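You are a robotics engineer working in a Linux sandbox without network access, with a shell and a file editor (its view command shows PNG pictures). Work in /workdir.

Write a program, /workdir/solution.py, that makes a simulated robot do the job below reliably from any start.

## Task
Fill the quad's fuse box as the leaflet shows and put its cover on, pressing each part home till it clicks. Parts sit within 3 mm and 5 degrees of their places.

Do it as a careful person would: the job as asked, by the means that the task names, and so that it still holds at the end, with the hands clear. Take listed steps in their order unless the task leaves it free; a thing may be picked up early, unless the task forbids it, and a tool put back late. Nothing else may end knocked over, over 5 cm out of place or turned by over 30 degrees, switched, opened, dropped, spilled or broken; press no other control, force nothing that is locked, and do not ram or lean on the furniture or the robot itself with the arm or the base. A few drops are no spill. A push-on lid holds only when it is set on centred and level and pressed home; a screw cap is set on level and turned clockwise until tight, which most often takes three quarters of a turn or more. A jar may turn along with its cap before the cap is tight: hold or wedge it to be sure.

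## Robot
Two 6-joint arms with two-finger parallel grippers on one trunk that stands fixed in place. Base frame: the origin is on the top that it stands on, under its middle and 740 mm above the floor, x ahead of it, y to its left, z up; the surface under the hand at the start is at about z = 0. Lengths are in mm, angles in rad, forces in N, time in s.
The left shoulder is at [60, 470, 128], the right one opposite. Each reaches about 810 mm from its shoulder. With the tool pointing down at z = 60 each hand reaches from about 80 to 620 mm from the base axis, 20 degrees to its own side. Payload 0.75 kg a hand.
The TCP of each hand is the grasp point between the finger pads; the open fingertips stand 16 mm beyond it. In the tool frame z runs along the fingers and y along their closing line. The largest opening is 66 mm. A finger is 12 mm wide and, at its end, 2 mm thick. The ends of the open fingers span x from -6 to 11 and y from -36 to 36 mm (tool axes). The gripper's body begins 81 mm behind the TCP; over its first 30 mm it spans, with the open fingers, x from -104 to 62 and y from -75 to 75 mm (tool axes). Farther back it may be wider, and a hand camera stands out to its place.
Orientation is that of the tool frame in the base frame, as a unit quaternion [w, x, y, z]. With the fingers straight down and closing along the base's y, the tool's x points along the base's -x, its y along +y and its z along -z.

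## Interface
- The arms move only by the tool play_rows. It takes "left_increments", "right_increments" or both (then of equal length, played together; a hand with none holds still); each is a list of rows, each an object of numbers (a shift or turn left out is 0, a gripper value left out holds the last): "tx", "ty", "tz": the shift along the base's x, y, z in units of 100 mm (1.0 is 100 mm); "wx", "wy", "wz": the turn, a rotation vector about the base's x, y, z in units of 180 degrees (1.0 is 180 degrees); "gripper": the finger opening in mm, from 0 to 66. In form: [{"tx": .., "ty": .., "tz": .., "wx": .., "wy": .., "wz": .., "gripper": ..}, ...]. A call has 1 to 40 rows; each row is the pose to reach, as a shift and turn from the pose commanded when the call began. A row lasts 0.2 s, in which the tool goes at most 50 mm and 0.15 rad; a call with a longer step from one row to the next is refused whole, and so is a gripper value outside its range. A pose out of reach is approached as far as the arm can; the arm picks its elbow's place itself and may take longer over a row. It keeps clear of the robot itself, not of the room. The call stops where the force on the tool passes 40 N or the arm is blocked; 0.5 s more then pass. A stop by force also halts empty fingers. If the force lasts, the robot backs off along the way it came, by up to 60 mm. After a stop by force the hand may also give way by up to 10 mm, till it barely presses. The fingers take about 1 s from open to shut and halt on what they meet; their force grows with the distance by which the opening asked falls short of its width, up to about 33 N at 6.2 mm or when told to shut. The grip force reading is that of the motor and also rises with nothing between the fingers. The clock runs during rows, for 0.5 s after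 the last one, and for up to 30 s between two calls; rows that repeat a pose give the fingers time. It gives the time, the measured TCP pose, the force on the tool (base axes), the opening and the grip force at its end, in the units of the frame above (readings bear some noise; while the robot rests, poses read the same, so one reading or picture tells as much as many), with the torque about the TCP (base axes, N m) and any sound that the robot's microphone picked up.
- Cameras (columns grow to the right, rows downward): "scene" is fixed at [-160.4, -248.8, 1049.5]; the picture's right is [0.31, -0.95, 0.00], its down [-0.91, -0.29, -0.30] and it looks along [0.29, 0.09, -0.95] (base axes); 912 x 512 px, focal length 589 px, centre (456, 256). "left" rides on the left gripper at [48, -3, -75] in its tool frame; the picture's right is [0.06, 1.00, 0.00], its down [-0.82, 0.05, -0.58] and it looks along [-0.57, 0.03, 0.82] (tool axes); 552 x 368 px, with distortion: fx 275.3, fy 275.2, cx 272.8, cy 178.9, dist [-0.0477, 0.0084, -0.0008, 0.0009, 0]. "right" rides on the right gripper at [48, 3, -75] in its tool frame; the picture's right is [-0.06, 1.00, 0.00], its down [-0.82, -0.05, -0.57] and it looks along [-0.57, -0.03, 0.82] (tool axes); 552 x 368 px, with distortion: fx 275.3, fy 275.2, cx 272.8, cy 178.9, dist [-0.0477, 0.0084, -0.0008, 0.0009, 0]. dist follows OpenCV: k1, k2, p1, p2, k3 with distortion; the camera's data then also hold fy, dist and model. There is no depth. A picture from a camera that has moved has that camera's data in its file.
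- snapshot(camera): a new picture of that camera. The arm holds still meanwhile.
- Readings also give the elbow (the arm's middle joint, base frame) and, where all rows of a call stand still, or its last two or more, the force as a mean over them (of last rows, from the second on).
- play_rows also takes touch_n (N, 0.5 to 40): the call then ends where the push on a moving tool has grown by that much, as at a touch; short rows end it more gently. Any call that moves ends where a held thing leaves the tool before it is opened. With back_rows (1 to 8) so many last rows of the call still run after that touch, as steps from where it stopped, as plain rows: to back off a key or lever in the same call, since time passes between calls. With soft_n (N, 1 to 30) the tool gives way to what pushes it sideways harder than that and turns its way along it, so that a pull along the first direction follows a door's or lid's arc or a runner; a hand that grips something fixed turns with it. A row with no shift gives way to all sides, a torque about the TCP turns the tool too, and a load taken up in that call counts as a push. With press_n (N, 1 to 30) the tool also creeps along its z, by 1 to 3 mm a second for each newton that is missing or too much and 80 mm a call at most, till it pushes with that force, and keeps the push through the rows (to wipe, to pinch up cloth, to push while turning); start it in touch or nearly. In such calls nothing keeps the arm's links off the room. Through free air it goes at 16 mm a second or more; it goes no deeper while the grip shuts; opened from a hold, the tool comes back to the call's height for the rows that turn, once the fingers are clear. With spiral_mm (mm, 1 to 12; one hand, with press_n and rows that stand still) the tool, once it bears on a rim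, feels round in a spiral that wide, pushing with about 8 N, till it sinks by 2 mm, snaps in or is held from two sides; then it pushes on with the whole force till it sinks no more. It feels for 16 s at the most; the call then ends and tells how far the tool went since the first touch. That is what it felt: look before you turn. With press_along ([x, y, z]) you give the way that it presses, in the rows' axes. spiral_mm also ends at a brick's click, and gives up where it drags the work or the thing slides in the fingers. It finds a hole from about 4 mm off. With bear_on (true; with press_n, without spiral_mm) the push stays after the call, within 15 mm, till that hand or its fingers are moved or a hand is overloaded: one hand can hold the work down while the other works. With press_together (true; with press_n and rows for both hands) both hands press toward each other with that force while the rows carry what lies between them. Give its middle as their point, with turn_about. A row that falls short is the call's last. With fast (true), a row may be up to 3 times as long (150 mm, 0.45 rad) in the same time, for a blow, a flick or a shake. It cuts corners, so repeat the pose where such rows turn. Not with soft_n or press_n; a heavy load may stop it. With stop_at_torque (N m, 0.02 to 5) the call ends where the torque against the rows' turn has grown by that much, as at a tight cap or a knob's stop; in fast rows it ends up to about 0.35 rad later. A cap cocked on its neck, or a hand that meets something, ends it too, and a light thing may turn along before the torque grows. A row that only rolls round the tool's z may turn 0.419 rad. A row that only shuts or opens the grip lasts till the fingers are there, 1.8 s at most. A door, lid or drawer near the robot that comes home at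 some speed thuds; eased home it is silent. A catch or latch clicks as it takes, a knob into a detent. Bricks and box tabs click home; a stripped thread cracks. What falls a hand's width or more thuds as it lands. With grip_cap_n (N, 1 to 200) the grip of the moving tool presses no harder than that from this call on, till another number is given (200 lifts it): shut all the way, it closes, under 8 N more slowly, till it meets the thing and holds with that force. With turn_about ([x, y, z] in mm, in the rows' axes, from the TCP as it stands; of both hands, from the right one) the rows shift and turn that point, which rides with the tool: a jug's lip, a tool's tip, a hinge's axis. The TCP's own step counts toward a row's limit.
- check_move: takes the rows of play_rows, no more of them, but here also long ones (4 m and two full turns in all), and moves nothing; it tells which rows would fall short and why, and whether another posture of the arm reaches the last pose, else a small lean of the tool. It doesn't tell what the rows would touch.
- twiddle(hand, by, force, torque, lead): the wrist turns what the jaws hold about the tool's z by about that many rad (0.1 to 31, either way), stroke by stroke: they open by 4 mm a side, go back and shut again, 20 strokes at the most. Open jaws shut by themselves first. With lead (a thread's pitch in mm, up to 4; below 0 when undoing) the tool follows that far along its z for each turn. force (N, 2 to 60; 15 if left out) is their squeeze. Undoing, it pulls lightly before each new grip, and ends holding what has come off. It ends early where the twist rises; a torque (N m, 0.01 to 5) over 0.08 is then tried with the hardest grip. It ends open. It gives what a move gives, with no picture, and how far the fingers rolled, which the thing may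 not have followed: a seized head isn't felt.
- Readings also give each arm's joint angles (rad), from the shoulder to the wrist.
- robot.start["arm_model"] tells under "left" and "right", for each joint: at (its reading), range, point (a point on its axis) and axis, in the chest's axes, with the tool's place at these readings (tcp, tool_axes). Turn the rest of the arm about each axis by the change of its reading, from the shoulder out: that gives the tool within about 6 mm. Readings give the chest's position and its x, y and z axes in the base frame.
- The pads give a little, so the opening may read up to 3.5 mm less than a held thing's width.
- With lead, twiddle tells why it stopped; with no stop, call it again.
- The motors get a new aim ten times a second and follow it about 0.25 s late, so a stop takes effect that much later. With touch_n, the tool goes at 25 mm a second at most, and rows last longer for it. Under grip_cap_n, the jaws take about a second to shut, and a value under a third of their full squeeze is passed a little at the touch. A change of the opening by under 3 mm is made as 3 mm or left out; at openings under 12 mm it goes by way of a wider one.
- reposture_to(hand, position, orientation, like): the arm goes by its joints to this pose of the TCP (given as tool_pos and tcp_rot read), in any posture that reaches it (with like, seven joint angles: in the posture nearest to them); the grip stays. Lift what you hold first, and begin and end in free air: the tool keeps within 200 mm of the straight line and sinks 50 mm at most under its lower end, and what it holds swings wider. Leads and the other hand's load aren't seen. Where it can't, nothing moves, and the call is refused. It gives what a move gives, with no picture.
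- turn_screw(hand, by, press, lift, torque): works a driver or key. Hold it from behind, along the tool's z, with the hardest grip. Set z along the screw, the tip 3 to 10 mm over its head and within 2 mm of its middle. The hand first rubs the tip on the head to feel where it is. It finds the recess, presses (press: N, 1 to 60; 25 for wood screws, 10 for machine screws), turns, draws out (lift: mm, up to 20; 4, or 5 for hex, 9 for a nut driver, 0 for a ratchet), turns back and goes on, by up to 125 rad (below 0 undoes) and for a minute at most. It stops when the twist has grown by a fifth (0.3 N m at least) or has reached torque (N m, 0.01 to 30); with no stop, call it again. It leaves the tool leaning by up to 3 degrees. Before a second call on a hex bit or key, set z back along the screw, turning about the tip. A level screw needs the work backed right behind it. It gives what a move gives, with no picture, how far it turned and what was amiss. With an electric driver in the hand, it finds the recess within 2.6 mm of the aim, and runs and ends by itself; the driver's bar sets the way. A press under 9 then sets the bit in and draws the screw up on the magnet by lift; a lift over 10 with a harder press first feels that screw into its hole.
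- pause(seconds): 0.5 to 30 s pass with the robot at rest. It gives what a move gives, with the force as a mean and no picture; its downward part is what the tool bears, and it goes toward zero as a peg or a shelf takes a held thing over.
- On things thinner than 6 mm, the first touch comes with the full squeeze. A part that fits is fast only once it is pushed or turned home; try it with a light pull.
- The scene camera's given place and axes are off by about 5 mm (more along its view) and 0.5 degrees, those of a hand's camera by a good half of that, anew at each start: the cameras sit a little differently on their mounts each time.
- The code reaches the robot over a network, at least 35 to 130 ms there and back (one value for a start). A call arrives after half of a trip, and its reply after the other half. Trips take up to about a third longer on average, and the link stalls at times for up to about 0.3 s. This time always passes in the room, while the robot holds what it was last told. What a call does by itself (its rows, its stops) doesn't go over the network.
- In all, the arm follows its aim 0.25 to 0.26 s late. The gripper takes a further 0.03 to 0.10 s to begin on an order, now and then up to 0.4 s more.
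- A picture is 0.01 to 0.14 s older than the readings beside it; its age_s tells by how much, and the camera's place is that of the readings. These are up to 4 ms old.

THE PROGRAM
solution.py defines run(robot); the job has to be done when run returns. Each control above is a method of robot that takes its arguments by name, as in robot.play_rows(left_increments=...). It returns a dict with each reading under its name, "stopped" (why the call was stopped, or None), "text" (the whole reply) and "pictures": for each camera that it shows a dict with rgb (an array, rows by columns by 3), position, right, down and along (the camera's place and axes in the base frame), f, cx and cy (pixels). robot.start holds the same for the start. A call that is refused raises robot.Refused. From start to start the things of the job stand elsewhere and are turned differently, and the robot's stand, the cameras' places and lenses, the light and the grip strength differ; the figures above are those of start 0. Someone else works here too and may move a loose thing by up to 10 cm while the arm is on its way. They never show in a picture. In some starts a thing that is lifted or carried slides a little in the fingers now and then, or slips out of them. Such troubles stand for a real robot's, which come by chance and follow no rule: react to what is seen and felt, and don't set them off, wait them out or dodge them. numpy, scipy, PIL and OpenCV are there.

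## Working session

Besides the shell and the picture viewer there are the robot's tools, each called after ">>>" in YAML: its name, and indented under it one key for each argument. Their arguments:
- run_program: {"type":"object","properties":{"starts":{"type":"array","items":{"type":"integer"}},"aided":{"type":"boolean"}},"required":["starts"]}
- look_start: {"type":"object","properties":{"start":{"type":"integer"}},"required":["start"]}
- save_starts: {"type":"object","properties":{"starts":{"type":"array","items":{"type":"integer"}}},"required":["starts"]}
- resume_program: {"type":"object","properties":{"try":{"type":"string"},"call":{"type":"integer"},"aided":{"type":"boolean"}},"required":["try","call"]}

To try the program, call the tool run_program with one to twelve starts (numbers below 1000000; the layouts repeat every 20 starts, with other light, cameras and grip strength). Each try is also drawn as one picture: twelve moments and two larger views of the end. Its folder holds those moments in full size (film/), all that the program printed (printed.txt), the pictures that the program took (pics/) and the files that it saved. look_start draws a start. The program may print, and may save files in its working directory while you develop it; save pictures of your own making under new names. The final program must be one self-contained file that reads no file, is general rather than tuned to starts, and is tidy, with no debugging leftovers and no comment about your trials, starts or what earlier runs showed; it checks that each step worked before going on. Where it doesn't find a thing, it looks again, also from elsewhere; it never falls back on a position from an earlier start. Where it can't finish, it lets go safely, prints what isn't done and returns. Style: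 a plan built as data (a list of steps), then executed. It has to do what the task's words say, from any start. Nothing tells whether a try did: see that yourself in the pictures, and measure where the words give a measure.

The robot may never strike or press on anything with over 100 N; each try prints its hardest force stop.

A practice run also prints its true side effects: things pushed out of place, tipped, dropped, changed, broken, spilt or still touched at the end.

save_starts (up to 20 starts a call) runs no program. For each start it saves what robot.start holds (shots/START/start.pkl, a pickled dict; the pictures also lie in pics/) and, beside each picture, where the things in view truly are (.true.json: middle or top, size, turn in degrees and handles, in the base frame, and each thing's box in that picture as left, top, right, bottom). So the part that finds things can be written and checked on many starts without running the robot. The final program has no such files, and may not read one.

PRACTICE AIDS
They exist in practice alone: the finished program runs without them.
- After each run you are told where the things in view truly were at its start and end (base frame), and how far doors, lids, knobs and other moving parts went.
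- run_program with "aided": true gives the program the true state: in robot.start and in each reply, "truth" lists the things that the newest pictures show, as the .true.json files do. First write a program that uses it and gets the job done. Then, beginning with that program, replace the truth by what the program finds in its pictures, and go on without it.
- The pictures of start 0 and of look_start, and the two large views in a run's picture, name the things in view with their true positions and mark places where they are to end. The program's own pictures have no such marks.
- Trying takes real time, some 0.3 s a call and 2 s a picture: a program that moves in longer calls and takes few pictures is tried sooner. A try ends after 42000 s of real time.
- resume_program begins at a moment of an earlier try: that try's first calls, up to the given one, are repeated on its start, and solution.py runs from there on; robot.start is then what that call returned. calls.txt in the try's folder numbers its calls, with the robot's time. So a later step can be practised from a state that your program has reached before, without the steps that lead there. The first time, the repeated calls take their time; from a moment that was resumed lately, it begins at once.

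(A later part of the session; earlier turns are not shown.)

>>> run_program:
  starts: [1148,1149,1150,1153,1155,1157,1158,1159,1151,1145,1160,1166]

```text
start 1148: the program ran to its end; ended at 919 s after 561 calls; force stops 0; side effects: none; picture: runs/037_start1148/film.png
truly, at the start (base frame, mm): yellow maxi fuse middle [128.0, 100.0, 23.0], turned -90.0 degrees; green maxi fuse middle [128.0, 220.0, 23.0], turned -90.0 degrees; orange maxi fuse middle [128.0, 60.0, 23.0], turned -90.0 degrees; red maxi fuse middle [128.0, 140.0, 23.0], turned -90.0 degrees; blue maxi fuse middle [128.0, 260.0, 23.0], turned -90.0 degrees; cube relay middle [103.0, -281.0, 26.0], turned -90.0 degrees; cube relay middle [103.0, -339.0, 26.0], turned -90.0 degrees; clear fuse cover middle [248.0, -317.0, 23.0], turned -104.0 degrees; fuse box leaflet middle [420.0, -343.0, 133.0], turned -91.0 degrees; white maxi fuse middle [128.0, 180.0, 23.0], turned -90.0 degrees; flashlight middle [438.0, 485.0, 22.0], turned -35.0 degrees
truly, at the end (base frame, mm): yellow maxi fuse middle [127.0, -47.0, 38.0], turned -90.0 degrees; green maxi fuse middle [127.0, -101.0, 38.0], turned -90.0 degrees; orange maxi fuse middle [127.0, -83.0, 38.0], turned -90.0 degrees; red maxi fuse middle [127.0, -29.0, 38.0], turned -90.0 degrees; blue maxi fuse middle [127.0, -65.0, 38.0], turned -90.0 degrees; cube relay middle [128.0, -129.0, 41.0], turned -90.0 degrees; cube relay middle [128.0, -163.0, 40.0], turned -90.0 degrees; clear fuse cover middle [128.0, -100.0, 40.0], turned -90.0 degrees; fuse box leaflet middle [420.0, -343.0, 133.0], turned -91.0 degrees; flashlight middle [438.0, 485.0, 22.0], turned -35.0 degrees; white maxi fuse middle [128.0, 180.0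, 23.0], turned -90.0 degrees
The fuse box is filled and covered.

start 1149: the program ran to its end; ended at 700 s after 456 calls; force stops 0; side effects: none; picture: runs/037_start1149/film.png
truly, at the start (base frame, mm): yellow maxi fuse middle [128.0, 100.0, 23.0], turned -90.0 degrees; green maxi fuse middle [128.0, 220.0, 23.0], turned -90.0 degrees; orange maxi fuse middle [128.0, 60.0, 23.0], turned -90.0 degrees; red maxi fuse middle [128.0, 140.0, 23.0], turned -90.0 degrees; blue maxi fuse middle [128.0, 260.0, 23.0], turned -90.0 degrees; cube relay middle [103.0, -281.0, 26.0], turned -90.0 degrees; cube relay middle [103.0, -339.0, 26.0], turned -90.0 degrees; clear fuse cover middle [238.0, -345.0, 23.0], turned -110.0 degrees; fuse box leaflet middle [440.0, -320.0, 133.0], turned -85.0 degrees; white maxi fuse middle [128.0, 180.0, 23.0], turned -90.0 degrees; flashlight middle [438.0, 485.0, 22.0], turned -35.0 degrees
truly, at the end (base frame, mm): yellow maxi fuse middle [129.0, -47.0, 38.0], turned -90.0 degrees; green maxi fuse middle [128.0, -101.0, 38.0], turned -90.0 degrees; orange maxi fuse middle [129.0, -83.0, 39.0], turned -90.0 degrees; red maxi fuse middle [129.0, -29.0, 38.0], turned -90.0 degrees; blue maxi fuse middle [128.0, -65.0, 37.0], turned -90.0 degrees; cube relay middle [128.0, -129.0, 40.0], turned -90.0 degrees; cube relay middle [128.0, -162.0, 41.0], turned -90.0 degrees; clear fuse cover middle [128.0, -100.0, 40.0], turned -90.0 degrees; fuse box leaflet middle [440.0, -320.0, 133.0], turned -85.0 degrees; flashlight middle [438.0, 485.0, 22.0], turned -35.0 degrees; white maxi fuse middle [128.0, 180.0, 23.0], turned -90.0 degrees
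The fuse box is filled and covered.

start 1150: the program ran to its end; ended at 758 s after 503 calls; force stops 0; side effects: none; picture: runs/037_start1150/film.png
truly, at the start (base frame, mm): yellow maxi fuse middle [128.0, 100.0, 23.0], turned -90.0 degrees; green maxi fuse middle [128.0, 220.0, 23.0], turned -90.0 degrees; orange maxi fuse middle [128.0, 60.0, 23.0], turned -90.0 degrees; red maxi fuse middle [128.0, 140.0, 23.0], turned -90.0 degrees; blue maxi fuse middle [128.0, 260.0, 23.0], turned -90.0 degrees; cube relay middle [103.0, -281.0, 26.0], turned -90.0 degrees; cube relay middle [103.0, -339.0, 26.0], turned -90.0 degrees; clear fuse cover middle [187.0, -325.0, 23.0], turned -76.0 degrees; fuse box leaflet middle [375.0, -326.0, 133.0], turned -86.0 degrees; white maxi fuse middle [128.0, 180.0, 23.0], turned -90.0 degrees; flashlight middle [438.0, 485.0, 22.0], turned -35.0 degrees
truly, at the end (base frame, mm): yellow maxi fuse middle [129.0, -47.0, 38.0], turned -90.0 degrees; green maxi fuse middle [128.0, -101.0, 38.0], turned -90.0 degrees; orange maxi fuse middle [128.0, -83.0, 38.0], turned -90.0 degrees; red maxi fuse middle [129.0, -29.0, 38.0], turned -90.0 degrees; blue maxi fuse middle [129.0, -65.0, 38.0], turned -90.0 degrees; cube relay middle [128.0, -129.0, 41.0], turned -90.0 degrees; cube relay middle [128.0, -163.0, 40.0], turned -90.0 degrees; clear fuse cover middle [128.0, -100.0, 40.0], turned -90.0 degrees; fuse box leaflet middle [375.0, -326.0, 133.0], turned -86.0 degrees; flashlight middle [438.0, 485.0, 22.0], turned -35.0 degrees; white maxi fuse middle [128.0, 180.0, 23.0], turned -90.0 degrees
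The fuse box is filled and covered.

start 1153: the program ran to its end; ended at 780 s after 491 calls; force stops 0; side effects: none; picture: runs/037_start1153/film.png
truly, at the start (base frame, mm): yellow maxi fuse middle [128.0, 100.0, 23.0], turned -90.0 degrees; green maxi fuse middle [128.0, 220.0, 23.0], turned -90.0 degrees; orange maxi fuse middle [128.0, 60.0, 23.0], turned -90.0 degrees; red maxi fuse middle [128.0, 140.0, 23.0], turned -90.0 degrees; blue maxi fuse middle [128.0, 260.0, 23.0], turned -90.0 degrees; cube relay middle [103.0, -281.0, 26.0], turned -90.0 degrees; cube relay middle [103.0, -339.0, 26.0], turned -90.0 degrees; clear fuse cover middle [200.0, -328.0, 23.0], turned -98.0 degrees; fuse box leaflet middle [378.0, -307.0, 133.0], turned -81.0 degrees; white maxi fuse middle [128.0, 180.0, 23.0], turned -90.0 degrees; flashlight middle [438.0, 485.0, 22.0], turned -35.0 degrees
truly, at the end (base frame, mm): yellow maxi fuse middle [129.0, -47.0, 38.0], turned -90.0 degrees; green maxi fuse middle [128.0, -101.0, 38.0], turned -90.0 degrees; orange maxi fuse middle [128.0, -83.0, 37.0], turned -90.0 degrees; red maxi fuse middle [128.0, -29.0, 38.0], turned -90.0 degrees; blue maxi fuse middle [128.0, -65.0, 39.0], turned -90.0 degrees; cube relay middle [128.0, -129.0, 41.0], turned -90.0 degrees; cube relay middle [128.0, -163.0, 40.0], turned -90.0 degrees; clear fuse cover middle [128.0, -100.0, 40.0], turned -90.0 degrees; fuse box leaflet middle [378.0, -307.0, 133.0], turned -81.0 degrees; flashlight middle [438.0, 485.0, 22.0], turned -35.0 degrees; white maxi fuse middle [128.0, 180.0, 23.0], turned -90.0 degrees
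The fuse box is filled and covered.

start 1155: the program ran to its end; ended at 716 s after 458 calls; force stops 0; side effects: none; picture: runs/037_start1155/film.png
truly, at the start (base frame, mm): yellow maxi fuse middle [128.0, 100.0, 23.0], turned -90.0 degrees; green maxi fuse middle [128.0, 220.0, 23.0], turned -90.0 degrees; orange maxi fuse middle [128.0, 60.0, 23.0], turned -90.0 degrees; red maxi fuse middle [128.0, 140.0, 23.0], turned -90.0 degrees; blue maxi fuse middle [128.0, 260.0, 23.0], turned -90.0 degrees; cube relay middle [103.0, -281.0, 26.0], turned -90.0 degrees; cube relay middle [103.0, -339.0, 26.0], turned -90.0 degrees; clear fuse cover middle [198.0, -312.0, 23.0], turned -87.0 degrees; fuse box leaflet middle [389.0, -381.0, 133.0], turned -93.0 degrees; white maxi fuse middle [128.0, 180.0, 23.0], turned -90.0 degrees; flashlight middle [438.0, 485.0, 22.0], turned -35.0 degrees
truly, at the end (base frame, mm): yellow maxi fuse middle [128.0, -47.0, 38.0], turned -90.0 degrees; green maxi fuse middle [128.0, -101.0, 38.0], turned -90.0 degrees; orange maxi fuse middle [128.0, -83.0, 39.0], turned -90.0 degrees; red maxi fuse middle [128.0, -29.0, 38.0], turned -90.0 degrees; blue maxi fuse middle [128.0, -65.0, 38.0], turned -90.0 degrees; cube relay middle [128.0, -129.0, 40.0], turned -90.0 degrees; cube relay middle [128.0, -163.0, 40.0], turned -89.0 degrees; clear fuse cover middle [128.0, -100.0, 40.0], turned -90.0 degrees; fuse box leaflet middle [389.0, -381.0, 133.0], turned -93.0 degrees; flashlight middle [438.0, 485.0, 22.0], turned -35.0 degrees; white maxi fuse middle [128.0, 180.0, 23.0], turned -90.0 degrees
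The fuse box is filled and covered.

start 1157: the program ran to its end; ended at 689 s after 453 calls; force stops 0; side effects: none; picture: runs/037_start1157/film.png
truly, at the start (base frame, mm): yellow maxi fuse middle [128.0, 100.0, 23.0], turned -90.0 degrees; green maxi fuse middle [128.0, 220.0, 23.0], turned -90.0 degrees; orange maxi fuse middle [128.0, 60.0, 23.0], turned -90.0 degrees; red maxi fuse middle [128.0, 140.0, 23.0], turned -90.0 degrees; blue maxi fuse middle [128.0, 260.0, 23.0], turned -90.0 degrees; cube relay middle [103.0, -281.0, 26.0], turned -90.0 degrees; cube relay middle [103.0, -339.0, 26.0], turned -90.0 degrees; clear fuse cover middle [210.0, -322.0, 23.0], turned -101.0 degrees; fuse box leaflet middle [396.0, -373.0, 133.0], turned -94.0 degrees; white maxi fuse middle [128.0, 180.0, 23.0], turned -90.0 degrees; flashlight middle [438.0, 485.0, 22.0], turned -35.0 degrees
truly, at the end (base frame, mm): yellow maxi fuse middle [128.0, -47.0, 39.0], turned -90.0 degrees; green maxi fuse middle [129.0, -101.0, 38.0], turned -90.0 degrees; orange maxi fuse middle [128.0, -83.0, 38.0], turned -90.0 degrees; red maxi fuse middle [129.0, -29.0, 38.0], turned -90.0 degrees; blue maxi fuse middle [129.0, -65.0, 38.0], turned -90.0 degrees; cube relay middle [128.0, -129.0, 40.0], turned -90.0 degrees; cube relay middle [128.0, -163.0, 41.0], turned -90.0 degrees; clear fuse cover middle [128.0, -100.0, 40.0], turned -90.0 degrees; fuse box leaflet middle [396.0, -373.0, 133.0], turned -94.0 degrees; flashlight middle [438.0, 485.0, 22.0], turned -35.0 degrees; white maxi fuse middle [128.0, 180.0, 23.0], turned -90.0 degrees
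The fuse box is filled and covered.

start 1158: the program ran to its end; ended at 772 s after 569 calls; force stops 0; side effects: none; picture: runs/037_start1158/film.png
truly, at the start (base frame, mm): yellow maxi fuse middle [128.0, 100.0, 23.0], turned -90.0 degrees; green maxi fuse middle [128.0, 220.0, 23.0], turned -90.0 degrees; orange maxi fuse middle [128.0, 60.0, 23.0], turned -90.0 degrees; red maxi fuse middle [128.0, 140.0, 23.0], turned -90.0 degrees; blue maxi fuse middle [128.0, 260.0, 23.0], turned -90.0 degrees; cube relay middle [103.0, -281.0, 26.0], turned -90.0 degrees; cube relay middle [103.0, -339.0, 26.0], turned -90.0 degrees; clear fuse cover middle [194.0, -379.0, 23.0], turned -77.0 degrees; fuse box leaflet middle [396.0, -316.0, 133.0], turned -90.0 degrees; white maxi fuse middle [128.0, 180.0, 23.0], turned -90.0 degrees; flashlight middle [438.0, 485.0, 22.0], turned -35.0 degrees
truly, at the end (base frame, mm): yellow maxi fuse middle [128.0, -47.0, 38.0], turned -90.0 degrees; green maxi fuse middle [128.0, -101.0, 38.0], turned -90.0 degrees; orange maxi fuse middle [128.0, -83.0, 38.0], turned -90.0 degrees; red maxi fuse middle [129.0, -29.0, 38.0], turned -90.0 degrees; blue maxi fuse middle [128.0, -65.0, 39.0], turned -90.0 degrees; cube relay middle [128.0, -129.0, 41.0], turned -90.0 degrees; cube relay middle [128.0, -163.0, 41.0], turned -90.0 degrees; clear fuse cover middle [128.0, -100.0, 40.0], turned -90.0 degrees; fuse box leaflet middle [396.0, -316.0, 133.0], turned -90.0 degrees; flashlight middle [438.0, 485.0, 22.0], turned -35.0 degrees; white maxi fuse middle [128.0, 180.0, 23.0], turned -90.0 degrees
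The fuse box is filled and covered.

start 1159: the program ran to its end; ended at 896 s after 633 calls; force stops 0; side effects: none; picture: runs/037_start1159/film.png
truly, at the start (base frame, mm): yellow maxi fuse middle [128.0, 100.0, 23.0], turned -90.0 degrees; green maxi fuse middle [128.0, 220.0, 23.0], turned -90.0 degrees; orange maxi fuse middle [128.0, 60.0, 23.0], turned -90.0 degrees; red maxi fuse middle [128.0, 140.0, 23.0], turned -90.0 degrees; blue maxi fuse middle [128.0, 260.0, 23.0], turned -90.0 degrees; cube relay middle [103.0, -281.0, 26.0], turned -90.0 degrees; cube relay middle [103.0, -339.0, 26.0], turned -90.0 degrees; clear fuse cover middle [194.0, -374.0, 23.0], turned -85.0 degrees; fuse box leaflet middle [381.0, -296.0, 133.0], turned -99.0 degrees; white maxi fuse middle [128.0, 180.0, 23.0], turned -90.0 degrees; flashlight middle [438.0, 485.0, 22.0], turned -35.0 degrees
truly, at the end (base frame, mm): yellow maxi fuse middle [128.0, -47.0, 38.0], turned -90.0 degrees; green maxi fuse middle [129.0, -101.0, 38.0], turned -90.0 degrees; orange maxi fuse middle [129.0, -83.0, 38.0], turned -90.0 degrees; red maxi fuse middle [128.0, -29.0, 38.0], turned -90.0 degrees; blue maxi fuse middle [128.0, -65.0, 38.0], turned -90.0 degrees; cube relay middle [128.0, -129.0, 40.0], turned -90.0 degrees; cube relay middle [128.0, -163.0, 41.0], turned -90.0 degrees; clear fuse cover middle [128.0, -100.0, 40.0], turned -90.0 degrees; fuse box leaflet middle [381.0, -296.0, 133.0], turned -99.0 degrees; flashlight middle [438.0, 485.0, 22.0], turned -35.0 degrees; white maxi fuse middle [128.0, 180.0, 23.0], turned -90.0 degrees
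The fuse box is filled and covered.

start 1151: the program ran to its end; ended at 727 s after 473 calls; force stops 0; side effects: none; picture: runs/037_start1151/film.png
truly, at the start (base frame, mm): yellow maxi fuse middle [278.0, 50.0, 23.0], turned -90.0 degrees; green maxi fuse middle [278.0, 170.0, 23.0], turned -90.0 degrees; orange maxi fuse middle [278.0, 10.0, 23.0], turned -90.0 degrees; red maxi fuse middle [278.0, 90.0, 23.0], turned -90.0 degrees; blue maxi fuse middle [278.0, 210.0, 23.0], turned -90.0 degrees; cube relay middle [253.0, -331.0, 26.0], turned -90.0 degrees; cube relay middle [253.0, -389.0, 26.0], turned -90.0 degrees; clear fuse cover middle [335.0, -392.0, 23.0], turned -84.0 degrees; white maxi fuse middle [278.0, 130.0, 23.0], turned -90.0 degrees; fuse box leaflet middle [559.0, -379.0, 133.0], turned -106.0 degrees
truly, at the end (base frame, mm): yellow maxi fuse middle [277.0, -97.0, 38.0], turned -90.0 degrees; green maxi fuse middle [277.0, -151.0, 38.0], turned -90.0 degrees; orange maxi fuse middle [278.0, -133.0, 38.0], turned -90.0 degrees; red maxi fuse middle [278.0, -79.0, 38.0], turned -90.0 degrees; blue maxi fuse middle [278.0, -115.0, 38.0], turned -90.0 degrees; cube relay middle [278.0, -179.0, 40.0], turned -90.0 degrees; cube relay middle [278.0, -213.0, 40.0], turned -90.0 degrees; clear fuse cover middle [278.0, -150.0, 40.0], turned -90.0 degrees; fuse box leaflet middle [559.0, -379.0, 133.0], turned -106.0 degrees; white maxi fuse middle [278.0, 130.0, 23.0], turned -90.0 degrees
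The fuse box is filled and covered.

start 1145: the program ran to its end; ended at 683 s after 449 calls; force stops 0; side effects: none; picture: runs/037_start1145/film.png
truly, at the start (base frame, mm): yellow maxi fuse middle [228.0, 100.0, 23.0], turned -90.0 degrees; green maxi fuse middle [228.0, 220.0, 23.0], turned -90.0 degrees; orange maxi fuse middle [228.0, 60.0, 23.0], turned -90.0 degrees; red maxi fuse middle [228.0, 140.0, 23.0], turned -90.0 degrees; blue maxi fuse middle [228.0, 260.0, 23.0], turned -90.0 degrees; cube relay middle [203.0, -281.0, 26.0], turned -90.0 degrees; cube relay middle [203.0, -339.0, 26.0], turned -90.0 degrees; clear fuse cover middle [274.0, -357.0, 23.0], turned -98.0 degrees; white maxi fuse middle [228.0, 180.0, 23.0], turned -90.0 degrees; fuse box leaflet middle [502.0, -354.0, 133.0], turned -79.0 degrees
truly, at the end (base frame, mm): yellow maxi fuse middle [228.0, -47.0, 38.0], turned -90.0 degrees; green maxi fuse middle [229.0, -101.0, 38.0], turned -90.0 degrees; orange maxi fuse middle [227.0, -83.0, 38.0], turned -90.0 degrees; red maxi fuse middle [228.0, -29.0, 38.0], turned -90.0 degrees; blue maxi fuse middle [229.0, -65.0, 38.0], turned -90.0 degrees; cube relay middle [228.0, -129.0, 40.0], turned -91.0 degrees; cube relay middle [228.0, -163.0, 40.0], turned -90.0 degrees; clear fuse cover middle [228.0, -100.0, 40.0], turned -90.0 degrees; fuse box leaflet middle [502.0, -354.0, 133.0], turned -79.0 degrees; white maxi fuse middle [228.0, 180.0, 23.0], turned -90.0 degrees
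The fuse box is filled and covered.

start 1160: the program ran to its end; ended at 777 s after 497 calls; force stops 0; side effects: none; picture: runs/037_start1160/film.png
truly, at the start (base frame, mm): yellow maxi fuse middle [128.0, 100.0, 23.0], turned -90.0 degrees; green maxi fuse middle [128.0, 220.0, 23.0], turned -90.0 degrees; orange maxi fuse middle [128.0, 60.0, 23.0], turned -90.0 degrees; red maxi fuse middle [128.0, 140.0, 23.0], turned -90.0 degrees; blue maxi fuse middle [128.0, 260.0, 23.0], turned -90.0 degrees; cube relay middle [103.0, -281.0, 26.0], turned -90.0 degrees; cube relay middle [103.0, -339.0, 26.0], turned -90.0 degrees; clear fuse cover middle [194.0, -312.0, 23.0], turned -105.0 degrees; fuse box leaflet middle [396.0, -359.0, 133.0], turned -79.0 degrees; white maxi fuse middle [128.0, 180.0, 23.0], turned -90.0 degrees; flashlight middle [438.0, 485.0, 22.0], turned -35.0 degrees
truly, at the end (base frame, mm): yellow maxi fuse middle [127.0, -47.0, 38.0], turned -90.0 degrees; green maxi fuse middle [127.0, -101.0, 38.0], turned -90.0 degrees; orange maxi fuse middle [127.0, -83.0, 37.0], turned -90.0 degrees; red maxi fuse middle [127.0, -29.0, 38.0], turned -90.0 degrees; blue maxi fuse middle [127.0, -65.0, 38.0], turned -90.0 degrees; cube relay middle [128.0, -129.0, 40.0], turned -90.0 degrees; cube relay middle [128.0, -163.0, 40.0], turned -90.0 degrees; clear fuse cover middle [128.0, -100.0, 40.0], turned -90.0 degrees; fuse box leaflet middle [396.0, -359.0, 133.0], turned -79.0 degrees; flashlight middle [438.0, 485.0, 22.0], turned -35.0 degrees; white maxi fuse middle [128.0, 180.0, 23.0], turned -90.0 degrees
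The fuse box is filled and covered.

start 1166: the program ran to its end; ended at 742 s after 486 calls; force stops 0; side effects: none; picture: runs/037_start1166/film.png
truly, at the start (base frame, mm): yellow maxi fuse middle [128.0, 100.0, 23.0], turned -90.0 degrees; green maxi fuse middle [128.0, 220.0, 23.0], turned -90.0 degrees; orange maxi fuse middle [128.0, 60.0, 23.0], turned -90.0 degrees; red maxi fuse middle [128.0, 140.0, 23.0], turned -90.0 degrees; blue maxi fuse middle [128.0, 260.0, 23.0], turned -90.0 degrees; cube relay middle [103.0, -281.0, 26.0], turned -90.0 degrees; cube relay middle [103.0, -339.0, 26.0], turned -90.0 degrees; clear fuse cover middle [198.0, -269.0, 23.0], turned -105.0 degrees; fuse box leaflet middle [377.0, -332.0, 133.0], turned -87.0 degrees; white maxi fuse middle [128.0, 180.0, 23.0], turned -90.0 degrees; flashlight middle [438.0, 485.0, 22.0], turned -35.0 degrees
truly, at the end (base frame, mm): yellow maxi fuse middle [128.0, -47.0, 38.0], turned -90.0 degrees; green maxi fuse middle [128.0, -101.0, 38.0], turned -90.0 degrees; orange maxi fuse middle [128.0, -83.0, 38.0], turned -90.0 degrees; red maxi fuse middle [127.0, -29.0, 38.0], turned -90.0 degrees; blue maxi fuse middle [128.0, -65.0, 38.0], turned -90.0 degrees; cube relay middle [128.0, -129.0, 40.0], turned -90.0 degrees; cube relay middle [128.0, -163.0, 40.0], turned -90.0 degrees; clear fuse cover middle [128.0, -100.0, 40.0], turned -90.0 degrees; fuse box leaflet middle [377.0, -332.0, 133.0], turned -87.0 degrees; flashlight middle [438.0, 485.0, 22.0], turned -35.0 degrees; white maxi fuse middle [128.0, 180.0, 23.0], turned -90.0 degrees
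The fuse box is filled and covered.
```

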